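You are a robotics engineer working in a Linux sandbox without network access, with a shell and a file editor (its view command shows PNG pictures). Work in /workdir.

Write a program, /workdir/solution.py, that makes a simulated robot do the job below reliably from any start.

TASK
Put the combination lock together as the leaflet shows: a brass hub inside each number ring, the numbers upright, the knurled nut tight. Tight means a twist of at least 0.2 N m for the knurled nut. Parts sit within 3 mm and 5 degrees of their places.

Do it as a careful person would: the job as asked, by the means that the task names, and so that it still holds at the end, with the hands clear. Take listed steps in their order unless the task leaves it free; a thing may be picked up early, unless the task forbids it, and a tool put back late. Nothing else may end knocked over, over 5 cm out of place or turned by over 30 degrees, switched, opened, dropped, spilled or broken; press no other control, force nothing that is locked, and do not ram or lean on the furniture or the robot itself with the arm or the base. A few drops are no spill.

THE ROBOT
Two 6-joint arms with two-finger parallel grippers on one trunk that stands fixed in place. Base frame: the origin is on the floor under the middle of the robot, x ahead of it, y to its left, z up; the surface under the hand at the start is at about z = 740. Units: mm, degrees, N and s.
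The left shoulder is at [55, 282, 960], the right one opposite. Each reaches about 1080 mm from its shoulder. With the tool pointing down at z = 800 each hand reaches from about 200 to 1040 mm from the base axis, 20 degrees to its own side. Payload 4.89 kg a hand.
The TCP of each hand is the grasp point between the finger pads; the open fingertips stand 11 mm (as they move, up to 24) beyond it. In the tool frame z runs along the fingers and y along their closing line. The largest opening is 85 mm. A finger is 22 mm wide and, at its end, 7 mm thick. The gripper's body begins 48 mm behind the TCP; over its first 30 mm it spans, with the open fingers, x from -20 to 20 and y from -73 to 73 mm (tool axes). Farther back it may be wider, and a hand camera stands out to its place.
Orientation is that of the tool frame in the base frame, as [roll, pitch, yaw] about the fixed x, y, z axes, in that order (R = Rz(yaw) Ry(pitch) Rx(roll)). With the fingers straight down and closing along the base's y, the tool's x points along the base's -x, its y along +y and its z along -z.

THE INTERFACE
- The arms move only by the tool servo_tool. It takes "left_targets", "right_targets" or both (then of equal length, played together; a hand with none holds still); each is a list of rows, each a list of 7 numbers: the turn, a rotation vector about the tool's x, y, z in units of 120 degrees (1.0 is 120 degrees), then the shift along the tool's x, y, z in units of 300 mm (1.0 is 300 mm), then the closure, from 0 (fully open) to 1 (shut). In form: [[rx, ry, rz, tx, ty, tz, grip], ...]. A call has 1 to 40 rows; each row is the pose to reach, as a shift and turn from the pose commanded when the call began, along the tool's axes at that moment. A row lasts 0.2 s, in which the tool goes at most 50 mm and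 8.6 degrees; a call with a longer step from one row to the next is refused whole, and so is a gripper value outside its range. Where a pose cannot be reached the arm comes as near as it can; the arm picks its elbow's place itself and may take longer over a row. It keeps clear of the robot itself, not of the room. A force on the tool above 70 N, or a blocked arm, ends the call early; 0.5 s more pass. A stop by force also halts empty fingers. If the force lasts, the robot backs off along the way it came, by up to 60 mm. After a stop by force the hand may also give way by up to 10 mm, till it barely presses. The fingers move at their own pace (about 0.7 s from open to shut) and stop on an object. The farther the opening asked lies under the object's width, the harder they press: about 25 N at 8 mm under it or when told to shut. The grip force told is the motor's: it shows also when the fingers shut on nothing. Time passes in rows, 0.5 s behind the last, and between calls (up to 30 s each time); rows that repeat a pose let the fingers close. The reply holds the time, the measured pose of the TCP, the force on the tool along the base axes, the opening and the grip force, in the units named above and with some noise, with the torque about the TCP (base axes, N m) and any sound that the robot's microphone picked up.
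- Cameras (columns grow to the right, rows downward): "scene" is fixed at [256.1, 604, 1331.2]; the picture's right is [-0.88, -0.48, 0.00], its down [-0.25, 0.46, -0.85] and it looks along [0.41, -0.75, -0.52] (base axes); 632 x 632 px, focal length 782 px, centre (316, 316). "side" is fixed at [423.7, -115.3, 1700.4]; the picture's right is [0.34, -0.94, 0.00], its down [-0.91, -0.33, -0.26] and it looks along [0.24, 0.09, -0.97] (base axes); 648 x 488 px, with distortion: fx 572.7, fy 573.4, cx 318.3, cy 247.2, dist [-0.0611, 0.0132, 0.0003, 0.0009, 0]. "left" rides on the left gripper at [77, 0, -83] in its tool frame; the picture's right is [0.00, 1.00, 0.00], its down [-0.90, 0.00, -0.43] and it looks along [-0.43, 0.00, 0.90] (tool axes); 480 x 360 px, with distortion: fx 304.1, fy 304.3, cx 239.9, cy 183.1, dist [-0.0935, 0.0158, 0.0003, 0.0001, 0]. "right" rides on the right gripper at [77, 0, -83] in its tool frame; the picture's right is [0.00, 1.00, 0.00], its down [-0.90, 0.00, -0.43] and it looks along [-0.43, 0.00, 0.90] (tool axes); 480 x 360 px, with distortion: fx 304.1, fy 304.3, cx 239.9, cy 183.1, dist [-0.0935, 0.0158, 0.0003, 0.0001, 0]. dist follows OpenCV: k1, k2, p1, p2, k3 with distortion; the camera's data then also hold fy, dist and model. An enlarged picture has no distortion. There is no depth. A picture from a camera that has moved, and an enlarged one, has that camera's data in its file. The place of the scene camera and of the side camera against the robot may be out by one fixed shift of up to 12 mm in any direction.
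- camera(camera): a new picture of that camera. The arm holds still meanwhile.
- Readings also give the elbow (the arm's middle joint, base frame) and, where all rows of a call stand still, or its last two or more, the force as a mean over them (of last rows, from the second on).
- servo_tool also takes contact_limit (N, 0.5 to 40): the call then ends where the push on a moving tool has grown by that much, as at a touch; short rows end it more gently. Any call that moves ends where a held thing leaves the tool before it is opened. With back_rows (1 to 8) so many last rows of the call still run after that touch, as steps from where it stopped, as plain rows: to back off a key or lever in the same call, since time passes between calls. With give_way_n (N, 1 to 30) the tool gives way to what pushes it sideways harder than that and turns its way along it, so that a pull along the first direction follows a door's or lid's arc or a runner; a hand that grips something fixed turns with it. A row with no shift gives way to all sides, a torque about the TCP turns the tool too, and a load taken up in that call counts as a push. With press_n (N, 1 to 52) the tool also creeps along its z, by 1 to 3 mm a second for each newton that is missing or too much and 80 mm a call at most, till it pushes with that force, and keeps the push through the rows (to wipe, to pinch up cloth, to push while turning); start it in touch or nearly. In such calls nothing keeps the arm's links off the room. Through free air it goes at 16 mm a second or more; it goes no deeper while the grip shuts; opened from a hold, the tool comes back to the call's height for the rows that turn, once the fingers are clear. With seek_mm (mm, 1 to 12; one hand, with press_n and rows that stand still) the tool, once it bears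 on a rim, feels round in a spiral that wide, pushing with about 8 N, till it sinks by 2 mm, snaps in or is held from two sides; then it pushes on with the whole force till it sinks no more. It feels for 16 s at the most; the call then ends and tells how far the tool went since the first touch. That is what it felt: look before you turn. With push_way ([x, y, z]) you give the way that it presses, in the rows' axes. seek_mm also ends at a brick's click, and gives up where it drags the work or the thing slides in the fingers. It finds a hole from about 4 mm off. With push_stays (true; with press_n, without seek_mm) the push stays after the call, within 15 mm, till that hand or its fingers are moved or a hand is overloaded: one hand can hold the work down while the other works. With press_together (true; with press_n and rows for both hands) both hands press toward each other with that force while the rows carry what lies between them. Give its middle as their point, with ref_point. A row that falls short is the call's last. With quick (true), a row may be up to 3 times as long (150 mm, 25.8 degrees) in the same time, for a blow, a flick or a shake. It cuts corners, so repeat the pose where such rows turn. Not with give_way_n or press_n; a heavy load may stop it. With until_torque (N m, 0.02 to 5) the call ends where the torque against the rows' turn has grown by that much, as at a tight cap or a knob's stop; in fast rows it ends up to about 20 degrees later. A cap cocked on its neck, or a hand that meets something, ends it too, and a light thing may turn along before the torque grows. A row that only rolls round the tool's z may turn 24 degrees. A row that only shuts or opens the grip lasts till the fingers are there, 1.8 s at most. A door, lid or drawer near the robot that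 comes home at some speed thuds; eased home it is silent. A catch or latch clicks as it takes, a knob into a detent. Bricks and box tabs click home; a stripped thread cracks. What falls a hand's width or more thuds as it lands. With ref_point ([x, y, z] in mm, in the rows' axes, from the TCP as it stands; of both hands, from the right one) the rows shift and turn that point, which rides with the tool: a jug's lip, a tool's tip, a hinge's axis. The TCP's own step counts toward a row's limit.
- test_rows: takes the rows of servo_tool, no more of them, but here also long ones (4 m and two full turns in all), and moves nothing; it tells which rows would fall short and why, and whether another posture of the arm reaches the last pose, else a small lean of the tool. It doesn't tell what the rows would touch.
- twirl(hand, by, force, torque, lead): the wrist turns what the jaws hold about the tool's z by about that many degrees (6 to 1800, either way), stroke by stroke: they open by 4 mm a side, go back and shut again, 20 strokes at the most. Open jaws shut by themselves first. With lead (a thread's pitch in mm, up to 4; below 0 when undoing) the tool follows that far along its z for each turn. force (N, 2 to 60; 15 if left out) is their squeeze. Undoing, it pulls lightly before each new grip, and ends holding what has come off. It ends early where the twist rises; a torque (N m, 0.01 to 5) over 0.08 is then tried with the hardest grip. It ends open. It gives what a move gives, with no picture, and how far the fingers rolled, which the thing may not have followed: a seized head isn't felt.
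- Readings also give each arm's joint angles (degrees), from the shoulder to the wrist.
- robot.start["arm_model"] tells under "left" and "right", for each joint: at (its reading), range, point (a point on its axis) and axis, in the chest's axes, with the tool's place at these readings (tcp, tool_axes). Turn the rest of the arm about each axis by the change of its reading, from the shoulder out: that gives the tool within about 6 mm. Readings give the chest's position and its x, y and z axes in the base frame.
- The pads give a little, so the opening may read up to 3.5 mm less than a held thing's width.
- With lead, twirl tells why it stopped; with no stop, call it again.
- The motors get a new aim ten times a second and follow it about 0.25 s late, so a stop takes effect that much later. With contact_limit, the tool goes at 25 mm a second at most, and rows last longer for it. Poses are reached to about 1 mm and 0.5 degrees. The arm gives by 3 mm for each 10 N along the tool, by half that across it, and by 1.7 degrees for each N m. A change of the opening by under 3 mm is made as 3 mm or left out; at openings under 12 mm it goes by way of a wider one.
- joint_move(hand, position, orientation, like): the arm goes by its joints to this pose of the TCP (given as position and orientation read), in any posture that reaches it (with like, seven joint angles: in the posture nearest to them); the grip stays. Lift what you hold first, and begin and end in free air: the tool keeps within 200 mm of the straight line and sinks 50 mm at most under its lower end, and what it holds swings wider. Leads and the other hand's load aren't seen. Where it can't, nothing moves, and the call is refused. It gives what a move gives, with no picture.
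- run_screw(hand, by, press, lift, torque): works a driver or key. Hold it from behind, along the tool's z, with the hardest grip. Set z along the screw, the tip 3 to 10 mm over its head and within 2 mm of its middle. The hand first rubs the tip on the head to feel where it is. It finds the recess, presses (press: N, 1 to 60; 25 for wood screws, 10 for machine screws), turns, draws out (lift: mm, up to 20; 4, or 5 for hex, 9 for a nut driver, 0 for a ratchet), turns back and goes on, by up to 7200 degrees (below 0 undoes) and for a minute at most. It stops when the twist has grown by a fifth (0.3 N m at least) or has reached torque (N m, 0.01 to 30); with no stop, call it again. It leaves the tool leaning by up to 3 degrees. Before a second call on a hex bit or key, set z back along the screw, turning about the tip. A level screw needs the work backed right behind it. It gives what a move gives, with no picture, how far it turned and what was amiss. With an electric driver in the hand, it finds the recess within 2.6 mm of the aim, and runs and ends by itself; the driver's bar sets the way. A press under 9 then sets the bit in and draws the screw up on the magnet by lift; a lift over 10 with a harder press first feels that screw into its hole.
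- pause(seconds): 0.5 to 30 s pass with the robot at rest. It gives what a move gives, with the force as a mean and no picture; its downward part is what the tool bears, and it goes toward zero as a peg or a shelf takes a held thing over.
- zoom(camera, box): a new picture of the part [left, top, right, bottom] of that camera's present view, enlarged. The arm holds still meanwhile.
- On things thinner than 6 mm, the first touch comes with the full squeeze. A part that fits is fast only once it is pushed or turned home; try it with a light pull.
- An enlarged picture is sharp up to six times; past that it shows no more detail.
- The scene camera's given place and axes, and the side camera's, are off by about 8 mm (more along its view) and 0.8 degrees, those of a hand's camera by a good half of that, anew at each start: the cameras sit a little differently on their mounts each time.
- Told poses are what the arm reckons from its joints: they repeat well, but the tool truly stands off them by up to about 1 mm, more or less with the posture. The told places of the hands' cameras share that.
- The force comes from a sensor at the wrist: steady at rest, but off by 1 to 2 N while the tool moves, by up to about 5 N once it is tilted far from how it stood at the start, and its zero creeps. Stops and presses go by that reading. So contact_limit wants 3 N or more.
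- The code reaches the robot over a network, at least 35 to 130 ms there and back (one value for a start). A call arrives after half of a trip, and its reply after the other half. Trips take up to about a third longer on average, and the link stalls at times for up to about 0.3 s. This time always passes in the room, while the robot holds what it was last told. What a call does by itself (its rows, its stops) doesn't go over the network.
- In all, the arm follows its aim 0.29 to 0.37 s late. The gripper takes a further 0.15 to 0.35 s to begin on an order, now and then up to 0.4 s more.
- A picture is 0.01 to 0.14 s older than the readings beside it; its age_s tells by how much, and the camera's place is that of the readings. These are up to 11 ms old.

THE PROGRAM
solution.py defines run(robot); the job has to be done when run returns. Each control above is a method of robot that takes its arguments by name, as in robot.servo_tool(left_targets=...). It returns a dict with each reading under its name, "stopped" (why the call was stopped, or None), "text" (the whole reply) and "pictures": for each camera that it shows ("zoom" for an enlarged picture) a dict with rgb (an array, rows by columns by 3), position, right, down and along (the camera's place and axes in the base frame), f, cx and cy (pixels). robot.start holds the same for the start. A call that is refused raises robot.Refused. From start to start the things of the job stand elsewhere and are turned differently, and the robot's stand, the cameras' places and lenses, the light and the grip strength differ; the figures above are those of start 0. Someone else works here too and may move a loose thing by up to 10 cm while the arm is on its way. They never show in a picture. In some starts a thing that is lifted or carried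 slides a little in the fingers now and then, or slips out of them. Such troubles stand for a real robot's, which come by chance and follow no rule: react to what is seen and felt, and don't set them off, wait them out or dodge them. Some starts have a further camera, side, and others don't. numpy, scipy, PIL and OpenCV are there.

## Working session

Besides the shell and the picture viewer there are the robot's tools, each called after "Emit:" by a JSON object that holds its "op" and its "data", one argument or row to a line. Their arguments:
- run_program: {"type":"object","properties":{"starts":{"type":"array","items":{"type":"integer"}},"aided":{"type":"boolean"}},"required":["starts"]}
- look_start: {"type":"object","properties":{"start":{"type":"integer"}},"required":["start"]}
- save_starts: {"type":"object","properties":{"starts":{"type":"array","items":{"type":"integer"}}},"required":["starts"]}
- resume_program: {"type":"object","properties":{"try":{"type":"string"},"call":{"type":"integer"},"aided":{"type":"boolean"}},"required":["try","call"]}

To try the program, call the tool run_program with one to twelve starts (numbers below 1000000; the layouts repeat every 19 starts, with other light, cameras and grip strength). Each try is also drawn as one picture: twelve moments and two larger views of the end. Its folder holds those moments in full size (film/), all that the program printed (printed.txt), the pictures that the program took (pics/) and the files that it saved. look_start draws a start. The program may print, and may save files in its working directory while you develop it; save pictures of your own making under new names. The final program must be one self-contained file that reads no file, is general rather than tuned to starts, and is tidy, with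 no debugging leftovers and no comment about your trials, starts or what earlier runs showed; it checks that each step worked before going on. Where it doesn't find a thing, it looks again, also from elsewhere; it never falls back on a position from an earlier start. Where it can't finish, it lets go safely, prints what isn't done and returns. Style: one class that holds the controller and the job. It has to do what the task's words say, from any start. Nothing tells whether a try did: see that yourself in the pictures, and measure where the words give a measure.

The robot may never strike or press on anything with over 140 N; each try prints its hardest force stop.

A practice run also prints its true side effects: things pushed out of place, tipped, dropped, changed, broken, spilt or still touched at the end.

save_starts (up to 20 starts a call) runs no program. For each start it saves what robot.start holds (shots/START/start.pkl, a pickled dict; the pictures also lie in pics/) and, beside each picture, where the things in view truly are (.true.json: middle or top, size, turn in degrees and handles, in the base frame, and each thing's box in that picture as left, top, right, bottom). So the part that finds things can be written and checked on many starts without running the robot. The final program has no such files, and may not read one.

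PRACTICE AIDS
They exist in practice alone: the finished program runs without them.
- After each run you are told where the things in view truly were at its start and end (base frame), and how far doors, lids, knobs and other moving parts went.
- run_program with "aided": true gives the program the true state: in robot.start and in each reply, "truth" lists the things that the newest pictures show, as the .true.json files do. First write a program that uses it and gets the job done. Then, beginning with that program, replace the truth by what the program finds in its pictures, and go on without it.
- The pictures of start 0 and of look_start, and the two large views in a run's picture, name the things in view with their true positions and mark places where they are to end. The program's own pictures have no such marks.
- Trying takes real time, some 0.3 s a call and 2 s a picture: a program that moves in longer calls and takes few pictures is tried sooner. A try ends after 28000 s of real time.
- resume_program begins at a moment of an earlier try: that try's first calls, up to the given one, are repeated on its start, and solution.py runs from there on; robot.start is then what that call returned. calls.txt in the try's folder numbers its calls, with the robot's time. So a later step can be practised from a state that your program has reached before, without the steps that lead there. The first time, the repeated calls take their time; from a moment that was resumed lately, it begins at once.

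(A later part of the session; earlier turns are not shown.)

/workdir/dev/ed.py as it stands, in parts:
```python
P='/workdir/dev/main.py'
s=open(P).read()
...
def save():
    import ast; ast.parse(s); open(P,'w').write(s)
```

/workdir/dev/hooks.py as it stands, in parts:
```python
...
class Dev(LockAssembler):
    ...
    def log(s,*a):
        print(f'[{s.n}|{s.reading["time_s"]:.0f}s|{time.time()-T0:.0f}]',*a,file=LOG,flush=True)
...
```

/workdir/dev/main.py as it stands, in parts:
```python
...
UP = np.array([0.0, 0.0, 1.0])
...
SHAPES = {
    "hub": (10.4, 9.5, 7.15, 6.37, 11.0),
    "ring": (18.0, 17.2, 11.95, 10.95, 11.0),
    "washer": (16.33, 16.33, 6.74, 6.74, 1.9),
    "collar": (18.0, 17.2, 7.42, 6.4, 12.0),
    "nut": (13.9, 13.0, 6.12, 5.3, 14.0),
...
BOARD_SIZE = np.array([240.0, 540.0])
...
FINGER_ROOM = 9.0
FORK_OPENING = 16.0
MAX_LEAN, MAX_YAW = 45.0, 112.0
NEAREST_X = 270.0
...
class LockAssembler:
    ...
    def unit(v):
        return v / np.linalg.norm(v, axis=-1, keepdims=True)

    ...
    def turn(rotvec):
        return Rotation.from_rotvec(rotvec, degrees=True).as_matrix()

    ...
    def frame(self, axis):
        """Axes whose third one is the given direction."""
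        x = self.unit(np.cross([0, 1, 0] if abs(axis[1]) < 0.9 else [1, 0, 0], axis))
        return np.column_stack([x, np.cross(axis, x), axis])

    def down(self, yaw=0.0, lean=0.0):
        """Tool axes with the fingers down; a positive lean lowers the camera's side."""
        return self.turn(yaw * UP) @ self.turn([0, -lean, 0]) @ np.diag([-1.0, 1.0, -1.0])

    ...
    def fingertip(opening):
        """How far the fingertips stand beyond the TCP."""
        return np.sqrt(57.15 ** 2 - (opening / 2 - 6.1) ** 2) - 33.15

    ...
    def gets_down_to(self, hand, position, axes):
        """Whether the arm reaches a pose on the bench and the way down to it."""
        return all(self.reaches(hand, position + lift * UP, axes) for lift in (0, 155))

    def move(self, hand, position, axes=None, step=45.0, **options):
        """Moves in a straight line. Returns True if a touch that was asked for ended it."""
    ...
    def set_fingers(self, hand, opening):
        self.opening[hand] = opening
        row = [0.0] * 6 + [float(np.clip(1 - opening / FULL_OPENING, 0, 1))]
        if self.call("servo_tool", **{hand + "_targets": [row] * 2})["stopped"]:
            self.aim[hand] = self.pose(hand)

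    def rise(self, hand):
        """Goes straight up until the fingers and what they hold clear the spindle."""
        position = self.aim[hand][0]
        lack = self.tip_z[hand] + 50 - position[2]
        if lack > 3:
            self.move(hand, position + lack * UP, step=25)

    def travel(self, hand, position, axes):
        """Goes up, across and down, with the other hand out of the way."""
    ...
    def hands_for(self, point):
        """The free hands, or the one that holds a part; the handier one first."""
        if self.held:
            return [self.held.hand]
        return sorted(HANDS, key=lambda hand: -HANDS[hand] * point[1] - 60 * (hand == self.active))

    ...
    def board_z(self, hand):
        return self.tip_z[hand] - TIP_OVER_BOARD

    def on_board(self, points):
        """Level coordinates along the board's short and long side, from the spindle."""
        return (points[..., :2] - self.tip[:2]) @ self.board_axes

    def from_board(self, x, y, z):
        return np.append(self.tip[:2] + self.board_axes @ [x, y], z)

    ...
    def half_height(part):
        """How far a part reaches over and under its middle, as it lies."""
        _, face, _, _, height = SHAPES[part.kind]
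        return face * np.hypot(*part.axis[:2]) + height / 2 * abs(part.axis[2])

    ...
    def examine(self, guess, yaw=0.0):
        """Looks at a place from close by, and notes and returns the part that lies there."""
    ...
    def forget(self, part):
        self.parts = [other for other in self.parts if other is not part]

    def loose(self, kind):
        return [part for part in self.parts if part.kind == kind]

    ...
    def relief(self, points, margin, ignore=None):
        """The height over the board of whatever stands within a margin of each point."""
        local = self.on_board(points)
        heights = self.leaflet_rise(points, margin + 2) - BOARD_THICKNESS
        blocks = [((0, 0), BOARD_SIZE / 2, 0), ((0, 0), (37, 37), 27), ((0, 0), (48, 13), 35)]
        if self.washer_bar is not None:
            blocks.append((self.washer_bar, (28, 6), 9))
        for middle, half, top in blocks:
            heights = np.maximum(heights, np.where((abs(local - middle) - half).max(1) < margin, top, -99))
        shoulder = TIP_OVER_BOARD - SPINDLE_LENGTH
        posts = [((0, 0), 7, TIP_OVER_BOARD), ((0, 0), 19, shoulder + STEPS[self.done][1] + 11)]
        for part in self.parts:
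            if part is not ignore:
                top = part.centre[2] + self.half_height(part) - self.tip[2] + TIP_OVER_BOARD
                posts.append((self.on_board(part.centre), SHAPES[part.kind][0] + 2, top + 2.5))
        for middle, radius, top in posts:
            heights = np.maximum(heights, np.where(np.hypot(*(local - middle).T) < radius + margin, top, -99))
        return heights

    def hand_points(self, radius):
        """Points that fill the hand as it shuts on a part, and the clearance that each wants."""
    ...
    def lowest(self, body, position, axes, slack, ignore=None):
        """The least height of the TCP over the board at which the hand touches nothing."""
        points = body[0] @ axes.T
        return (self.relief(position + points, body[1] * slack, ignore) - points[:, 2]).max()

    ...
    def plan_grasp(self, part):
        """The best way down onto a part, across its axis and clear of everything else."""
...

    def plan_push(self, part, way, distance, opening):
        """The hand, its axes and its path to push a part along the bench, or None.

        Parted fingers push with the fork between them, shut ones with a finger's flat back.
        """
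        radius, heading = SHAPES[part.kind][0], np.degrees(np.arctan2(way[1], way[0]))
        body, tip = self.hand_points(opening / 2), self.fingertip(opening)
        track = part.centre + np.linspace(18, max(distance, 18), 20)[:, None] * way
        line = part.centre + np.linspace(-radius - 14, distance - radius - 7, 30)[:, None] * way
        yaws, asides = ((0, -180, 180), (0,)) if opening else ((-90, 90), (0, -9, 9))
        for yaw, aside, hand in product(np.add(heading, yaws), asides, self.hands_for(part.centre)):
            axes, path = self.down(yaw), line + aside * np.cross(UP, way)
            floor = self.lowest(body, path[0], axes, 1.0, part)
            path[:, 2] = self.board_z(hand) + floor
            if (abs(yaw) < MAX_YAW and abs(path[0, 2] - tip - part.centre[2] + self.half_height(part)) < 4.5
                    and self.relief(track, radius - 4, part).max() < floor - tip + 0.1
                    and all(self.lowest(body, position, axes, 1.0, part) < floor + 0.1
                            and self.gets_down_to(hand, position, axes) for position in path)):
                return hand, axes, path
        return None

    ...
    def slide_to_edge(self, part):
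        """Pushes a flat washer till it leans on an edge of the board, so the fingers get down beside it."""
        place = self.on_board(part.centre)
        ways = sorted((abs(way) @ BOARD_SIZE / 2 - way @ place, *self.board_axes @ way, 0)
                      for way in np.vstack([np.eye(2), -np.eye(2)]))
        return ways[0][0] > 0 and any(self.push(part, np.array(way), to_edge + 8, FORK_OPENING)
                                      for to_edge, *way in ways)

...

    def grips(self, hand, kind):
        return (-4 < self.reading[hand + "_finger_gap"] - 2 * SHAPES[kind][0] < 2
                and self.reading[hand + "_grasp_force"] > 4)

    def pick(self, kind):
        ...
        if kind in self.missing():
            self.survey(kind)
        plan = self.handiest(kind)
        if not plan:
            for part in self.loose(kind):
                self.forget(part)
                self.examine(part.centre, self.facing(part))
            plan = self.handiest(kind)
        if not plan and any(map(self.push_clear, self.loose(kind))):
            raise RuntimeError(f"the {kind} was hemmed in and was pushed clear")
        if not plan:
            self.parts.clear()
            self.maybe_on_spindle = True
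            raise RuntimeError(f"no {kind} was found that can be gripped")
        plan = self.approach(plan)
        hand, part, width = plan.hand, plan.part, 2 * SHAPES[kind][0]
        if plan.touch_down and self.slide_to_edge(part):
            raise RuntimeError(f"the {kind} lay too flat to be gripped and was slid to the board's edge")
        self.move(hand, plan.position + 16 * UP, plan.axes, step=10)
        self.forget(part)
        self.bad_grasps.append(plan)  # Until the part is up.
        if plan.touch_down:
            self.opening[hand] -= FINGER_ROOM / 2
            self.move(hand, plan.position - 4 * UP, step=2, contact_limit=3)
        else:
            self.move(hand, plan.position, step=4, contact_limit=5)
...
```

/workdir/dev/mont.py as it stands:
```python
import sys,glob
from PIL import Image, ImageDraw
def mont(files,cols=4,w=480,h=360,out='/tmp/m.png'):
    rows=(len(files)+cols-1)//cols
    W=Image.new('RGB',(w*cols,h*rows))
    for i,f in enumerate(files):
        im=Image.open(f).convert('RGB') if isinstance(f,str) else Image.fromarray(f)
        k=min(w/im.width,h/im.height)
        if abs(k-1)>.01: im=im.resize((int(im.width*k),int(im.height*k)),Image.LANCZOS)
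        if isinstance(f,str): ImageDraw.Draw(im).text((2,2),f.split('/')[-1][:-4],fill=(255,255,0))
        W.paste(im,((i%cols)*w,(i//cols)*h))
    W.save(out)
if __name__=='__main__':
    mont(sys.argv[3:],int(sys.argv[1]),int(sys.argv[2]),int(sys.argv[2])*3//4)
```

```bash
cd /workdir && ls runs | tail -30 | tr '\n' ' '; ls runs/022* | head -40; ls runs/019_start8 | head -30; cat dev/faults.py; cat dev/toss.py; cat dev/hooks.py
```

```text
021_start26 021_start29 021_start32 021_start33 021_start34 021_start35 021_start350017 021_start36 021_start37 021_start777777 022_start123457 022_start15551 022_start246810 022_start27182 022_start31415 022_start4211 022_start499979 022_start58321 022_start618033 022_start64007 022_start8093 022_start999331 023_start1 023_start12 023_start16 023_start17 023_start3 023_start5 023_start6 023_start9 runs/022_start123457:
calls.txt
film
film.png
pics
printed.txt
solution.py

runs/022_start15551:
calls.txt
film
film.png
pics
printed.txt
solution.py

runs/022_start246810:
calls.txt
film
film.png
pics
printed.txt
solution.py

runs/022_start27182:
calls.txt
film
film.png
pics
printed.txt
solution.py

runs/022_start31415:
calls.txt
film
film.png
pics
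printed.txt
solution.py

calls.txt
film
film.png
log.txt
o002_find_lock_barrel_1_0.57.jpg
o003_calibrate_barrel_1_0.54.jpg
o004_calibrate_barrel_1_0.62.jpg
o005_calibrate_barrel_1_0.62.jpg
o006_calibrate_barrel_1_0.63.jpg
o007_calibrate_barrel_1_0.63.jpg
o008_calibrate_barrel_1_0.64.jpg
o009_calibrate_barrel_1_0.70.jpg
o010_calibrate_barrel_1_0.53.jpg
o011_calibrate_barrel_1_0.42.jpg
o012_calibrate_barrel_1_0.62.jpg
o013_calibrate_barrel_1_0.66.jpg
o014_calibrate_barrel_1_0.67.jpg
o015_calibrate_barrel_1_0.69.jpg
o016_calibrate_barrel_1_0.68.jpg
o017_calibrate_barrel_1_0.71.jpg
o018_calibrate_barrel_1_0.65.jpg
o020_find_lock_barrel_1_0.56.jpg
o039_relook_hub_8_0.70.jpg
o040_measure_held_hub_5_0.62.jpg
o041_measure_tip_barrel_1_0.48.jpg
o042_find_on_spindle_hub_1_0.46.jpg
o043_relook_ring_8_0.72.jpg
o044_measure_held_ring_5_0.54.jpg
o045_measure_tip_barrel_1_0.47.jpg
o046_find_on_spindle_ring_1_0.68.jpg

START_KEYS={(626,634):0,(656,566):1,(526,650):2,(632,538):3,(592,556):4,(535,576):5,(634,567):6,(622,529):7,(597,671):8,(656,554):9,(524,556):10,(536,540):11,(599,635):12,(630,666):13,(618,534):14,(609,547):15,(638,646):16,(606,599):17,(602,528):18}
class Faulty(Dev):
    def __init__(s,robot):
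        super().__init__(robot)
        k=np.array([robot.start['left_position'][0],robot.start['right_position'][0]])
        key=min(START_KEYS,key=lambda q:np.abs(k-q).sum())
        s.faults=dict(FAULTS.get(START_KEYS[key],{})) if np.abs(k-key).sum()<2.5 else {}
        s.rev=False
    def due(s,name):
        if s.faults.get(s.done)==name:
            del s.faults[s.done]; s.log('FAULT',name,STEPS[s.done][0]); return True
    def drop(s):
        s.set_fingers(s.held.hand,60); s.set_fingers(s.held.hand,10); raise RuntimeError('injected')
    def measure_tip(s,hand):
        r=super().measure_tip(hand)
        if s.due('beside'): s.drop()
        if s.due('above'):
            s.maybe_on_spindle=True
            s.move(hand,*s.upright_pose(s.tip+(SHAPES[s.held.kind][4]/2+6)*UP),step=15); s.drop()
        if s.due('offcentre'):
            s.maybe_on_spindle=True
            s.move(hand,*s.upright_pose(s.tip+[3.5,1.5,12]),step=15)
            s.move(hand,*s.upright_pose(s.seat()+[3.5,1.5,12.5]),step=8); s.drop()
        return r
    def read_numbers(s,p,f):
        if not s.rev: return super().read_numbers(p,f)
        return -super().read_numbers(p,SimpleNamespace(centre=f.centre,axis=-f.axis))
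    def thread_on(s):
        h=s.held
        if s.due('lift'): s.drop()
        if s.due('travel'):
            p,R=s.upright_pose(np.append(s.tip[:2]+[30,0],s.tip_z[h.hand]+24))
            s.opening[h.hand]=60; s.move(h.hand,p,R); s.set_fingers(h.hand,10); raise RuntimeError('injected')
        if s.rev and s.sits_well():
            s.log('FAULT ring is now upside down'); s.rev=False; h.axis=-h.axis
            h.axis=-h.axis; s.lay_down(); s.only=None; raise RuntimeError('injected')
        return super().thread_on()
    def pick(s,kind):
        if s.due('flip'):
            s.rev=True
            for p in s.parts:
                if p.kind=='ring': p.axis=-p.axis
        if s.due('nutflip'):
            for p in s.loose('nut'): p.axis=-p.axis
        return super().pick(kind)
    def fasten(s,*a):
        r=super().fasten(*a)
        if r and s.due('undo'):
            s.grip_on_spindle(s.find_on_spindle(),0); s.log('undo ->',s.twirl(-1200)); raise RuntimeError('injected')
        if r and s.due('torque'):
            s.grip_on_spindle(s.find_on_spindle(),0); h=s.active; s.set_fingers(h,0)
            for k in range(1,13):
                s.call('servo_tool',**{h+'_targets':[[0,0,0.6/120,0,0,0,1.0]]*3},until_torque=0.45)
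                s.log('TQ',s.reading[h+'_orientation'],s.reading[h+'_moment'])
                if abs(s.reading[h+'_moment'][2])>0.33: break
            s.aim[h]=s.pose(h); s.release()
        return r

class Faulty(Dev):
    def __init__(s,robot):
        super().__init__(robot)
        s.rng=np.random.default_rng(int(1000*abs(robot.start['left_position'][0]+7*robot.start['right_position'][1]))+SEED); s.tossed=set()
    def thread_on(s):
        h=s.held
        if s.done not in s.tossed and s.done in TOSS:
            s.tossed.add(s.done); p,R=s.aim[h.hand]
            s.move(h.hand,p-s.rng.uniform(0,50)*UP,R@s.turn([*s.rng.uniform(-7,7,2),0]))
            s.log('FAULT toss',h.kind,(s.aim[h.hand][0]+s.aim[h.hand][1]@h.centre))
            s.set_fingers(h.hand,2*SHAPES[h.kind][0]+8); s.set_fingers(h.hand,10); raise RuntimeError('injected')
        return super().thread_on()
SEED=1; TOSS=set(range(11))

# ---- development hooks
import os, time, traceback, pickle, sys
np.set_printoptions(precision=2, suppress=True, linewidth=170)
T0=time.time()
class TimeUp(BaseException): pass
class Dev(LockAssembler):
    n=0; nz=0
    def log(s,*a):
        print(f'[{s.n}|{s.reading["time_s"]:.0f}s|{time.time()-T0:.0f}]',*a,file=LOG,flush=True)
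    def call(s,control,**k):
        if time.time()-T0>4300: raise TimeUp
        r=super().call(control,**k); s.n+=1
        if control=='zoom': s.nz+=1
        extra=[x for x in r['text'].split('\n') if x and not x.startswith(('left','right','chest','time','stops so far'))]
        if control not in('zoom','camera') and (r['stopped'] or extra or len(k)>1):
            h=k.get('hand') or ('left' if 'left_targets' in k else 'right')
            s.log('  ',control,h,r[h+'_position'],r[h+'_orientation'],'F',r[h+'_contact_force'],'M',r[h+'_moment'],'gap',r[h+'_finger_gap'],[e[:60] if 'as was asked' in e else e for e in extra],r['stopped'] if r['stopped'] not in extra else '')
        return r
    def locate(s,picture,profile,centre,axes,reach,depths=(-4,0,4),tilt_play=15.0,enough=POOR_FIT):
        t=time.process_time()
        fit=super().locate(picture,profile,centre,axes,reach,depths,tilt_play,-1)
        if enough==0: return fit
        who=sys._getframe(1).f_code.co_name
        if who.startswith('<') or who=='locate_barrel': who=sys._getframe(2).f_code.co_name
        if who=='find_on_spindle' and len(axes)>1: who='thorough'
        if who=='fit_loose': return fit if fit and fit.score>enough else None
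        kind=next((k for k in SHAPES if s.part_profile(k)==profile),'barrel')
        if fit is None: s.log('locate',who,kind,'NONE'); return None
        ok=fit.score>enough
        s.log('ID' if who in('identify','examine','thorough') else 'locate',who,kind,f'z{s.nz}',fit.centre,'d',fit.centre-centre,'tilt',np.degrees(np.arcsin(fit.axis[:2])),f'score {fit.score:.2f}',len(axes),f'{time.process_time()-t:.1f}s','' if ok else 'REJ')
        if ok or who not in('identify','examine','thorough'):
            im=picture.rgb.copy()
            for u in s.outline(picture,profile,fit.centre,fit.axis,70)[1]: cv2.circle(im,(int(u[0]+.5),int(u[1]+.5)),1,(0,255,0),-1)
            cv2.imwrite(f'o{s.nz:03d}_{who}_{kind}_{len(axes)}_{fit.score:.2f}.jpg',im[...,::-1])
        return fit if ok else None
    def identify(s,hand,guess):
        p=super().identify(hand,guess); who=sys._getframe(1).f_code.co_name.replace('scan','identify')
        if p: s.log('ID',who,p.kind,f'z{s.nz}',p.centre,'d',p.centre-guess,'tilt',np.degrees(np.arcsin(p.axis[:2])),f'score {p.score:.2f}',1,'0s',hand)
        else: s.log('ID none',who,f'z{s.nz}',guess)
        return p
    def confirm(s,part,yaw):
        r=super().confirm(part,yaw); s.log('CONFIRM',part.kind,part.centre,bool(r)); return r
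    def move(s,hand,position,axes=None,*a,**k):
        before=s.aim[hand]
        try: return super().move(hand,position,axes,*a,**k)
        except RuntimeError as e:
            s.log('MOVE FAILED',hand,before[0],'->',position,'got',s.pose(hand)[0],s.reading[hand+'_orientation'],s.reading[hand+'_joint angles']); raise
    def calibrate(s,h):
        super().calibrate(h); s.log('CAL',h,s.mount[h],s.tip)
    def find_lock(s,*a):
        super().find_lock(*a); s.log('LOCK',s.tip,np.degrees(np.arctan2(s.board_axes[1,0],s.board_axes[0,0])),s.leaflet and (s.leaflet.front,round(s.leaflet.low),round(s.leaflet.high),np.degrees(s.leaflet.axes[1,0]).round(1)))
    def survey(s,*a):
        r=super().survey(*a); s.log('SURVEY',[(p.kind,*np.round(p.centre).astype(int).tolist(),int(s.angle(p.axis,UP))) for p in s.parts],'missing',s.missing()); return r
    def plan_grasp(s,part):
        t=time.process_time(); p=super().plan_grasp(part)
        if p: s.log('plan',part.kind,part.centre,p.hand,f'cost {p.cost:.1f} yaw {np.degrees(np.arctan2(-p.axes[0,1],p.axes[1,1])):.0f} lean {np.degrees(np.arcsin(-p.axes[2,0])):.0f} in hand',(part.centre-p.position)@p.axes,f'{time.process_time()-t:.1f}s')
        else: s.log('plan',part.kind,part.centre,'NONE')
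        return p
    def read_numbers(s,p,f):
        a=super().read_numbers(p,f); b=super().read_numbers(p,SimpleNamespace(centre=f.centre,axis=-f.axis))
        s.log('NUMBERS','unread' if a@b<0 else 'kept' if a@f.axis>0 else 'FLIPPED',a); return a
    def measure_held(s):
        c,a=s.held.centre,s.held.axis; r=super().measure_held()
        s.log('HELD',s.held.kind,r,c,'->',s.held.centre,f'lean {s.lean_for(a):.1f} -> {s.lean_for(s.held.axis):.1f} roll {np.degrees(s.held.axis[1]):.1f} below {s.fingers_below():.1f} gap',s.reading[s.held.hand+'_finger_gap']); return r
    def release(s,*a):
        h=s.held; p,R=s.pose(h.hand); s.log('RELEASE',h.kind,'over seat',p+R@h.centre-s.seat(),'F',s.reading[h.hand+'_contact_force']); return super().release(*a)
    def do_step(s):
        s.log('==== STEP',s.done,STEPS[s.done][0])
        pickle.dump({k:v for k,v in vars(s).items() if k not in('robot','reading','do_step')},open(f'state{s.n:03d}.pkl','wb'))
        try: r=super().do_step()
        except Exception as e: s.log('EXC',repr(e),'' if isinstance(e,RuntimeError) else traceback.format_exc()); raise
        s.log('result',r); return r
def run(robot):
    global LOG
    LOG=open('log.txt','w'); print(time.ctime(),file=LOG)
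    try: (globals().get('Faulty') or Dev)(robot).assemble()
    except TimeUp: print('TIME UP')
    except Exception: traceback.print_exc(file=LOG); raise
    finally: LOG.close()
```

```bash
cd /workdir && ls runs/019_start8/*calibrate* && python dev/mont.py 3 480 $(ls runs/019_start8/*calibrate* | sed -n '1p;2p;3p;4p;6p;7p')
```

```text
runs/019_start8/o003_calibrate_barrel_1_0.54.jpg
runs/019_start8/o004_calibrate_barrel_1_0.62.jpg
runs/019_start8/o005_calibrate_barrel_1_0.62.jpg
runs/019_start8/o006_calibrate_barrel_1_0.63.jpg
runs/019_start8/o007_calibrate_barrel_1_0.63.jpg
runs/019_start8/o008_calibrate_barrel_1_0.64.jpg
runs/019_start8/o009_calibrate_barrel_1_0.70.jpg
runs/019_start8/o010_calibrate_barrel_1_0.53.jpg
runs/019_start8/o011_calibrate_barrel_1_0.42.jpg
runs/019_start8/o012_calibrate_barrel_1_0.62.jpg
runs/019_start8/o013_calibrate_barrel_1_0.66.jpg
runs/019_start8/o014_calibrate_barrel_1_0.67.jpg
runs/019_start8/o015_calibrate_barrel_1_0.69.jpg
runs/019_start8/o016_calibrate_barrel_1_0.68.jpg
runs/019_start8/o017_calibrate_barrel_1_0.71.jpg
runs/019_start8/o018_calibrate_barrel_1_0.65.jpg
```

View /tmp/m.png

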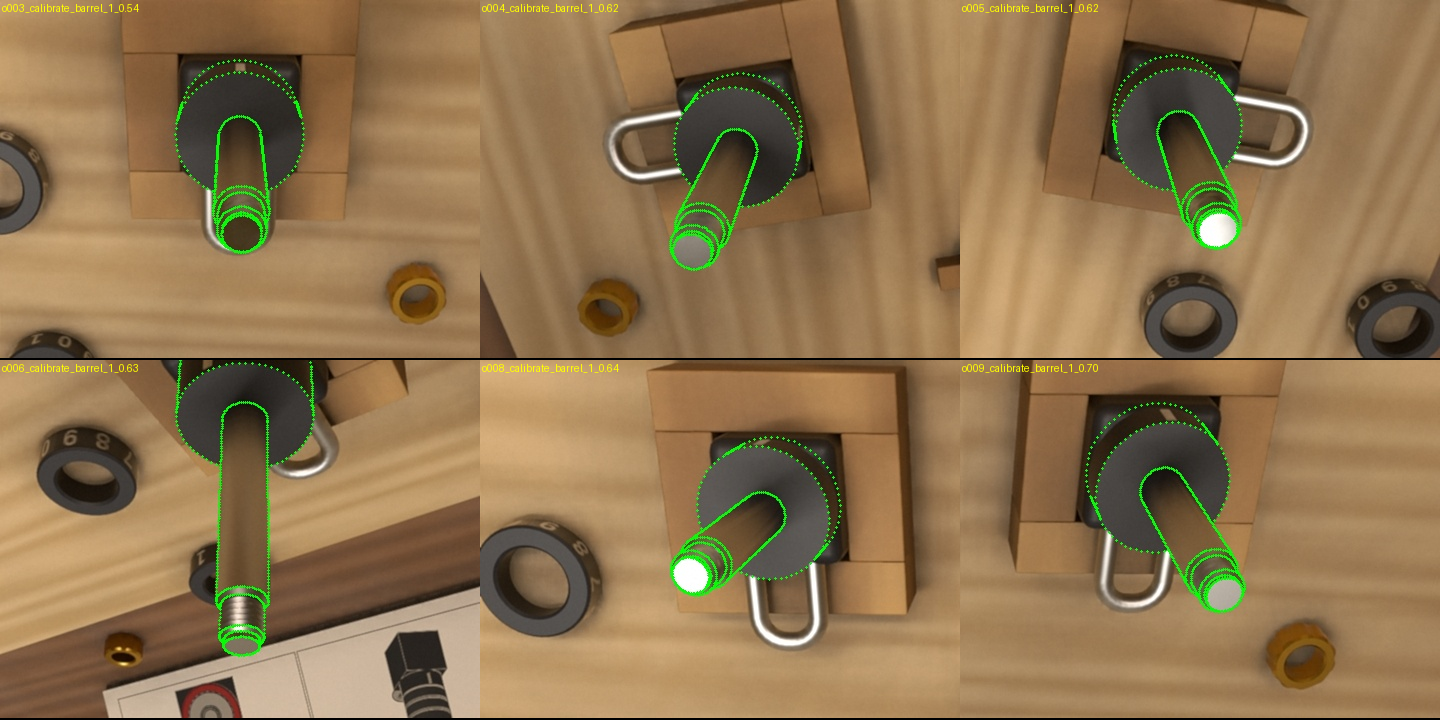

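```bash
cd /workdir && cp dev/main.py /tmp/main_push.py && cat dev/ed.py && cat > /tmp/e.py <<'E'
s=open('/workdir/dev/main.py').read()
a=s.index("    def plan_push(self, part, way, distance, opening):")
b=s.index("    def grips(self, hand, kind):")
new='''    def plan_drag(self, part, shifts):
        """The hand, its pose on a part's top and the first of these shifts that has room, or None."""
        radius, face, _, _, height = SHAPES[part.kind]
        body = self.hand_points(0)
        rims = np.array([self.frame(part.axis) @ self.turn(around * UP) @ [face, 0, side * height / 2]
                         for around, side in product(range(0, 360, 15), (-1, 1))])
        top = rims[rims[:, 2] > rims[:, 2].max() - 1]
        above = part.centre + (self.half_height(part) + self.fingertip(0)) * UP
        ground = self.relief(part.centre[None], -radius, part)[0]

        def is_free(hand, position, axes):
            return (self.gets_down_to(hand, position, axes)
                    and self.board_z(hand) + self.lowest(body, position, axes, 1.2, part) < position[2])

        holds = [(hand, above + [x, y, 0], axes)
                 for hand, axes, x, y in product(self.hands_for(above), map(self.down, (0, 30, -30, 60, -60, 90, -90)),
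                                                 range(-16, 17, 4), range(-16, 17, 4))
                 if (abs((top - [x, y, 0]) @ axes[:, :2]) < [8, 4.5]).all(1).any()]
        holds = [hold for hold in holds if is_free(*hold)]
        for shift in shifts:
            track = np.linspace(18 * self.unit(shift), shift, 12)
            if self.relief(part.centre + track, radius - 4, part).max() > ground:
                continue
            holds.sort(key=lambda hold: np.linalg.norm(hold[1] - above + 0.6 * face * self.unit(shift)))
            for hand, position, axes in holds[:60]:
                if all(is_free(hand, position + step, axes) for step in np.linspace(shift, 0, 20)):
                    return hand, position, axes, shift
        return None

    def drag(self, part, shifts):
        """Drags a part under the shut fingertips and finds it again. Returns False if there is no room."""
        plan = self.plan_drag(part, shifts)
        if not plan:
            return False
        hand, position, axes, shift = plan
        self.forget(part)
        self.opening[hand] = 0.0
        self.travel(hand, position + 10 * UP, axes)
        self.move(hand, position - 4 * UP, step=2, contact_limit=3)
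        self.move(hand, self.aim[hand][0] - UP)
        self.move(hand, self.aim[hand][0] + shift, step=5, contact_limit=10)
        self.move(hand, self.aim[hand][0] + 6 * UP, step=1)
        self.examine(part.centre + shift)
        return True

    def drag_to_edge(self, part):
        """Drags a flat washer till it leans on an edge of the board, so the fingers get down beside it."""
        place = self.on_board(part.centre)
        ways = sorted((abs(way) @ BOARD_SIZE / 2 - way @ place, *self.board_axes @ way, 0)
                      for way in np.vstack([np.eye(2), -np.eye(2)]))
        return ways[0][0] > 0 and self.drag(part, [(to_edge + 6) * np.array(way) for to_edge, *way in ways])

    def drag_clear(self, part):
        """Drags a part that is hemmed in to a place with room round it, on the board if it can."""
        def rank(shift):
            goal = part.centre[None] + shift
            return self.relief(goal, -20, part)[0] < 0, np.linalg.norm(shift).round(), -shift @ (part.centre - self.tip)

        shifts = [self.turn(heading * UP) @ [distance, 0, 0]
                  for distance, heading in product((40, 60, 85), range(0, 360, 20))]
        return self.drag(part, [shift for shift in sorted(shifts, key=rank) if self.relief(
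            part.centre[None] + shift, SHAPES[part.kind][0] + 25, part)[0] <= 0])

'''
s=s[:a]+new+s[b:]
def rep(x,y):
    global s
    assert s.count(x)==1,(x,s.count(x)); s=s.replace(x,y)
rep("any(map(self.push_clear, self.loose(kind)))","any(map(self.drag_clear, self.loose(kind)))")
rep("was hemmed in and was pushed clear","was hemmed in and was dragged clear")
rep("self.slide_to_edge(part):","self.drag_to_edge(part):")
rep("and was slid to the board's edge","and was dragged to the board's edge")
rep("FORK_OPENING = 16.0\n","")
rep("((0, 0), (48, 13), 35)]","((24, 0), (24, 13), 35)]")
open('/workdir/dev/main.py','w').write(s)
E
python /tmp/e.py && cat > /tmp/t1.py <<'E'
import sys,glob,pickle,time,numpy as np
sys.path.insert(0,'/workdir/dev'); from main import *
np.set_printoptions(precision=1,suppress=True)
class T(LockAssembler):
    def drag(s,part,shifts):
        p=s.plan_drag(part,shifts)
        if p: print('   drag',p[0],'at',s.on_board(p[1]),'z',(p[1][2]-s.board_z(p[0])-s.fingertip(0)).round(1),'yaw',np.degrees(np.arctan2(-p[2][0,1],p[2][1,1])).round(),'shift',p[3])
        return bool(p)
def load(d):
    f=sorted(glob.glob(f'/workdir/runs/{d}/state*.pkl'),key=lambda f:int(f.split('state')[-1][:-4]))[-1]
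    s=T.__new__(T); vars(s).update(pickle.load(open(f,'rb'))); s.held=None; return s
def mk(s,kind,x,y,axis):
    p=SimpleNamespace(kind=kind,axis=s.unit(np.array(axis,float)),centre=s.from_board(x,y,0),score=1); p.centre[2]=s.board_z('left')+s.half_height(p); return p
s=load('019_start8'); s.parts=[]
for kind,x,y,axis in [('washer',53,-8,UP),('hub',67,25,[.68,-.73,0]),('hub',74,18,[.07,-1,0]),('hub',48,22,UP),('hub',48,0,UP),('hub',43,-25,[1,0,0]),('hub',43,0,[1,0,0]),('ring',55,0,UP),('ring',44,-34,[1,0,0]),('ring',0,44,[0,1,0]),('collar',-44,0,[1,0,0]),('hub',0,48,[1,0,0]),('hub',0,43,[0,1,0]),('washer',0,54,UP),('washer',-54,0,UP),('washer',60,150,UP),('nut',-51,0,UP),('nut',0,51,UP),('nut',51,10,UP)]:
    p=mk(s,kind,x,y,axis); s.parts=[p]; t=time.time(); g=s.plan_grasp(p); t1=time.time()
    print(kind,x,y,axis,'grasp',g and (round(g.cost,1),round(g.yaw),float(g.lean),bool(g.touch_down)),f'{t1-t:.1f}s')
    if not g: print('   clear',s.drag_clear(p),f'{time.time()-t1:.1f}s')
    elif g.touch_down: print('   slide',s.drag_to_edge(p),f'{time.time()-t1:.1f}s')
E
python /tmp/t1.py
```

```text
P='/workdir/dev/main.py'
s=open(P).read()
def rep(a,b,n=1):
    global s
    assert s.count(a)==n,(s.count(a),a)
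    s=s.replace(a,b)
def between(a,b,new):
    global s
    i=s.index(a); j=s.index(b,i) if b else len(s)
    s=s[:i]+new+s[j:]
def save():
    import ast; ast.parse(s); open(P,'w').write(s)
washer 53 -8 [0. 0. 1.] grasp (np.float64(13.6), -10, -7.5, True) 7.8s
   drag right at [ 61. -20.] z 4.0 yaw -60.0 shift [73.   0.1  0. ]
   slide True 1.0s
hub 67 25 [0.68, -0.73, 0] grasp None 0.4s
   drag left at [63. 21.] z 19.0 yaw -0.0 shift [30.6 25.7  0. ]
   clear True 0.4s
hub 74 18 [0.07, -1, 0] grasp (np.float64(18.0), -86, 22.5, False) 0.7s
hub 48 22 [0. 0. 1.] grasp None 7.7s
   drag left at [56. 30.] z 11.0 yaw 30.0 shift [37.6 13.7  0. ]
   clear True 0.7s
hub 48 0 [0. 0. 1.] grasp None 7.6s
   drag left at [64. -0.] z 11.0 yaw -0.0 shift [40.  0.  0.]
   clear True 0.7s
hub 43 -25 [1, 0, 0] grasp None 0.3s
   clear False 0.4s
hub 43 0 [1, 0, 0] grasp None 0.4s
   clear False 0.4s
ring 55 0 [0. 0. 1.] grasp (np.float64(2.7), -10, -7.5, False) 0.7s
ring 44 -34 [1, 0, 0] grasp None 0.3s
   drag right at [ 36. -26.] z 36.5 yaw -30.0 shift [ 46.  -38.6   0. ]
   clear True 0.4s
ring 0 44 [0, 1, 0] grasp (np.float64(12.5), -90, 45.0, False) 0.4s
collar -44 0 [1, 0, 0] grasp (np.float64(11.6), 0, 45.0, False) 0.3s
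hub 0 48 [1, 0, 0] grasp None 0.4s
   drag left at [ 4. 52.] z 19.0 yaw 90.0 shift [-6.9 39.4  0. ]
   clear True 0.4s
hub 0 43 [0, 1, 0] grasp (np.float64(15.4), -90, 22.5, False) 0.8s
washer 0 54 [0. 0. 1.] grasp None 8.3s
   drag left at [12. 58.] z 1.9 yaw -60.0 shift [-6.9 39.4  0. ]
   clear True 0.9s
washer -54 0 [0. 0. 1.] grasp (np.float64(8.8), 10, 7.5, True) 6.8s
   drag left at [-62.   4.] z 1.9 yaw 30.0 shift [-72.   -0.1   0. ]
   slide True 0.9s
washer 60 150 [0. 0. 1.] grasp (np.float64(6.6), 0, 0.0, True) 4.8s
   drag left at [ 52. 150.] z 1.9 yaw -0.0 shift [66.   0.1  0. ]
   slide True 0.7s
nut -51 0 [0. 0. 1.] grasp (np.float64(4.8), 0, 7.5, False) 0.8s
nut 0 51 [0. 0. 1.] grasp (np.float64(5.4), 90, -7.5, False) 1.1s
nut 51 10 [0. 0. 1.] grasp (np.float64(7.3), 10, -7.5, False) 2.1s
```

```bash
cd /workdir && python - <<'E'
import sys; sys.path.insert(0,'dev')
import ed
ed.rep("def hand_points(self, radius):","def hand_points(self, radius, room=FINGER_ROOM):")
ed.rep("wide, tip = radius + FINGER_ROOM / 2, self.fingertip(2 * radius)","wide, tip = radius + room / 2, self.fingertip(2 * radius)")
ed.rep("body = self.hand_points(0)\n","body = self.hand_points(0, 0)\n")
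ed.save()
E
python /tmp/t1.py | grep -A2 -E "^hub (43|48)"
cat > dev/near.py <<'E'

class Faulty(Dev):
    def __init__(s,robot):
        super().__init__(robot)
        s.rng=np.random.default_rng(int(1000*abs(robot.start['left_position'][0]+7*robot.start['right_position'][1]))+SEED); s.tossed=set()
    def drag(s,part,shifts):
        p=s.plan_drag(part,shifts)
        s.log('DRAG',part.kind,s.on_board(part.centre),part.axis,p and (p[0],s.on_board(p[1]),p[3]))
        return super().drag(part,shifts)
    def thread_on(s):
        h=s.held
        if s.done not in s.tossed and s.done in TOSS:
            s.tossed.add(s.done); r=SHAPES[h.kind][0]; body=s.hand_points(r)
            for _ in range(200):
                side=s.rng.choice([0,0,0,90,-90,180]); along=s.rng.uniform(-40,40); out=37+r+s.rng.uniform(1,8)
                x,y,_=s.turn(side*UP)@[out,along,0]
                axes=s.down(0 if side in(0,180) else s.rng.choice([90,-90]),s.rng.choice([0,0,20,-20,40]))
                spot=s.from_board(x,y,s.board_z(h.hand)); p=spot-axes@h.centre
                p[2]=s.board_z(h.hand)+s.lowest(body,p,axes,3)+6
                if p[2]<s.board_z(h.hand)+75 and s.gets_down_to(h.hand,p,axes): break
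            s.travel(h.hand,p,axes)
            s.log('FAULT toss',h.kind,(s.aim[h.hand][0]+s.aim[h.hand][1]@h.centre),round(x),round(y))
            s.set_fingers(h.hand,2*r+8); s.rise(h.hand); s.set_fingers(h.hand,10); raise RuntimeError('injected')
        return super().thread_on()
SEED=1; TOSS={0,1,2,4,6,8,9,10}
E
cat dev/main.py dev/hooks.py dev/near.py > solution.py; python -c "import ast;ast.parse(open('solution.py').read())"; cat dev/rec.py
```

```text
hub 48 22 [0. 0. 1.] grasp None 8.0s
   drag left at [52. 30.] z 11.0 yaw -0.0 shift [37.6 13.7  0. ]
   clear True 0.7s
hub 48 0 [0. 0. 1.] grasp None 8.0s
   drag left at [64. -0.] z 11.0 yaw -0.0 shift [40.  0.  0.]
   clear True 0.7s
hub 43 -25 [1, 0, 0] grasp None 0.3s
   clear False 0.3s
hub 43 0 [1, 0, 0] grasp None 0.3s
   clear False 0.3s
ring 55 0 [0. 0. 1.] grasp (np.float64(2.7), -10, -7.5, False) 0.7s
import sys,re,glob
for d in sorted(sum([glob.glob(f'/workdir/runs/{a}*') for a in sys.argv[1:]],[])):
    L=open(d+'/log.txt').read().split('\n'); steps={}; cur=None
    for l in L:
        m=re.match(r'\[(\d+)\|(\d+)s\|\d+\] (.*)',l)
        if not m: continue
        t=int(m[2]); x=m[3]
        k=re.match(r'==== STEP (\d+) (\w+)',x)
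        if k:
            cur=steps.setdefault(int(k[1]),dict(kind=k[2],t0=t,ev=[]))
        if cur is None: continue
        cur['t1']=t
        if x.startswith('result False'): cur['ev'].append('L')
        elif x.startswith('EXC') and 'injected' not in x: cur['ev'].append(re.sub(r"EXC RuntimeError\(.(the |stopped in row )?","",x)[:22])
        elif x.startswith('CONFIRM') and x.endswith('True'): cur['ev'].append('E')
    print(d.split('/')[-1],L[-2][:22],'; '.join(f"{i}{s['kind'][0]} {s['t1']-s['t0']}s {','.join(s['ev'])}" for i,s in steps.items() if s['ev'] or s['t1']-s['t0']>130))
```

```bash
cd /workdir && python - <<'E'
import sys; sys.path.insert(0,'dev')
import ed
ed.rep("range(-16, 17, 4), range(-16, 17, 4))","range(-15, 16, 3), range(-15, 16, 3))")
ed.save()
E
python /tmp/t1.py | grep -A2 -E "^hub (43|48)"; cat dev/main.py dev/hooks.py dev/near.py > solution.py
```

```text
hub 48 22 [0. 0. 1.] grasp None 8.0s
   drag left at [51. 31.] z 11.0 yaw -0.0 shift [37.6 13.7  0. ]
   clear True 1.3s
hub 48 0 [0. 0. 1.] grasp None 8.1s
   drag left at [63. -0.] z 11.0 yaw -0.0 shift [40.  0.  0.]
   clear True 1.2s
hub 43 -25 [1, 0, 0] grasp None 0.3s
   drag right at [ 52. -31.] z 21.1 yaw -0.0 shift [ 30.6 -25.7   0. ]
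   clear True 0.6s
hub 43 0 [1, 0, 0] grasp None 0.4s
   clear False 0.6s
ring 55 0 [0. 0. 1.] grasp (np.float64(2.7), -10, -7.5, False) 0.7s
```

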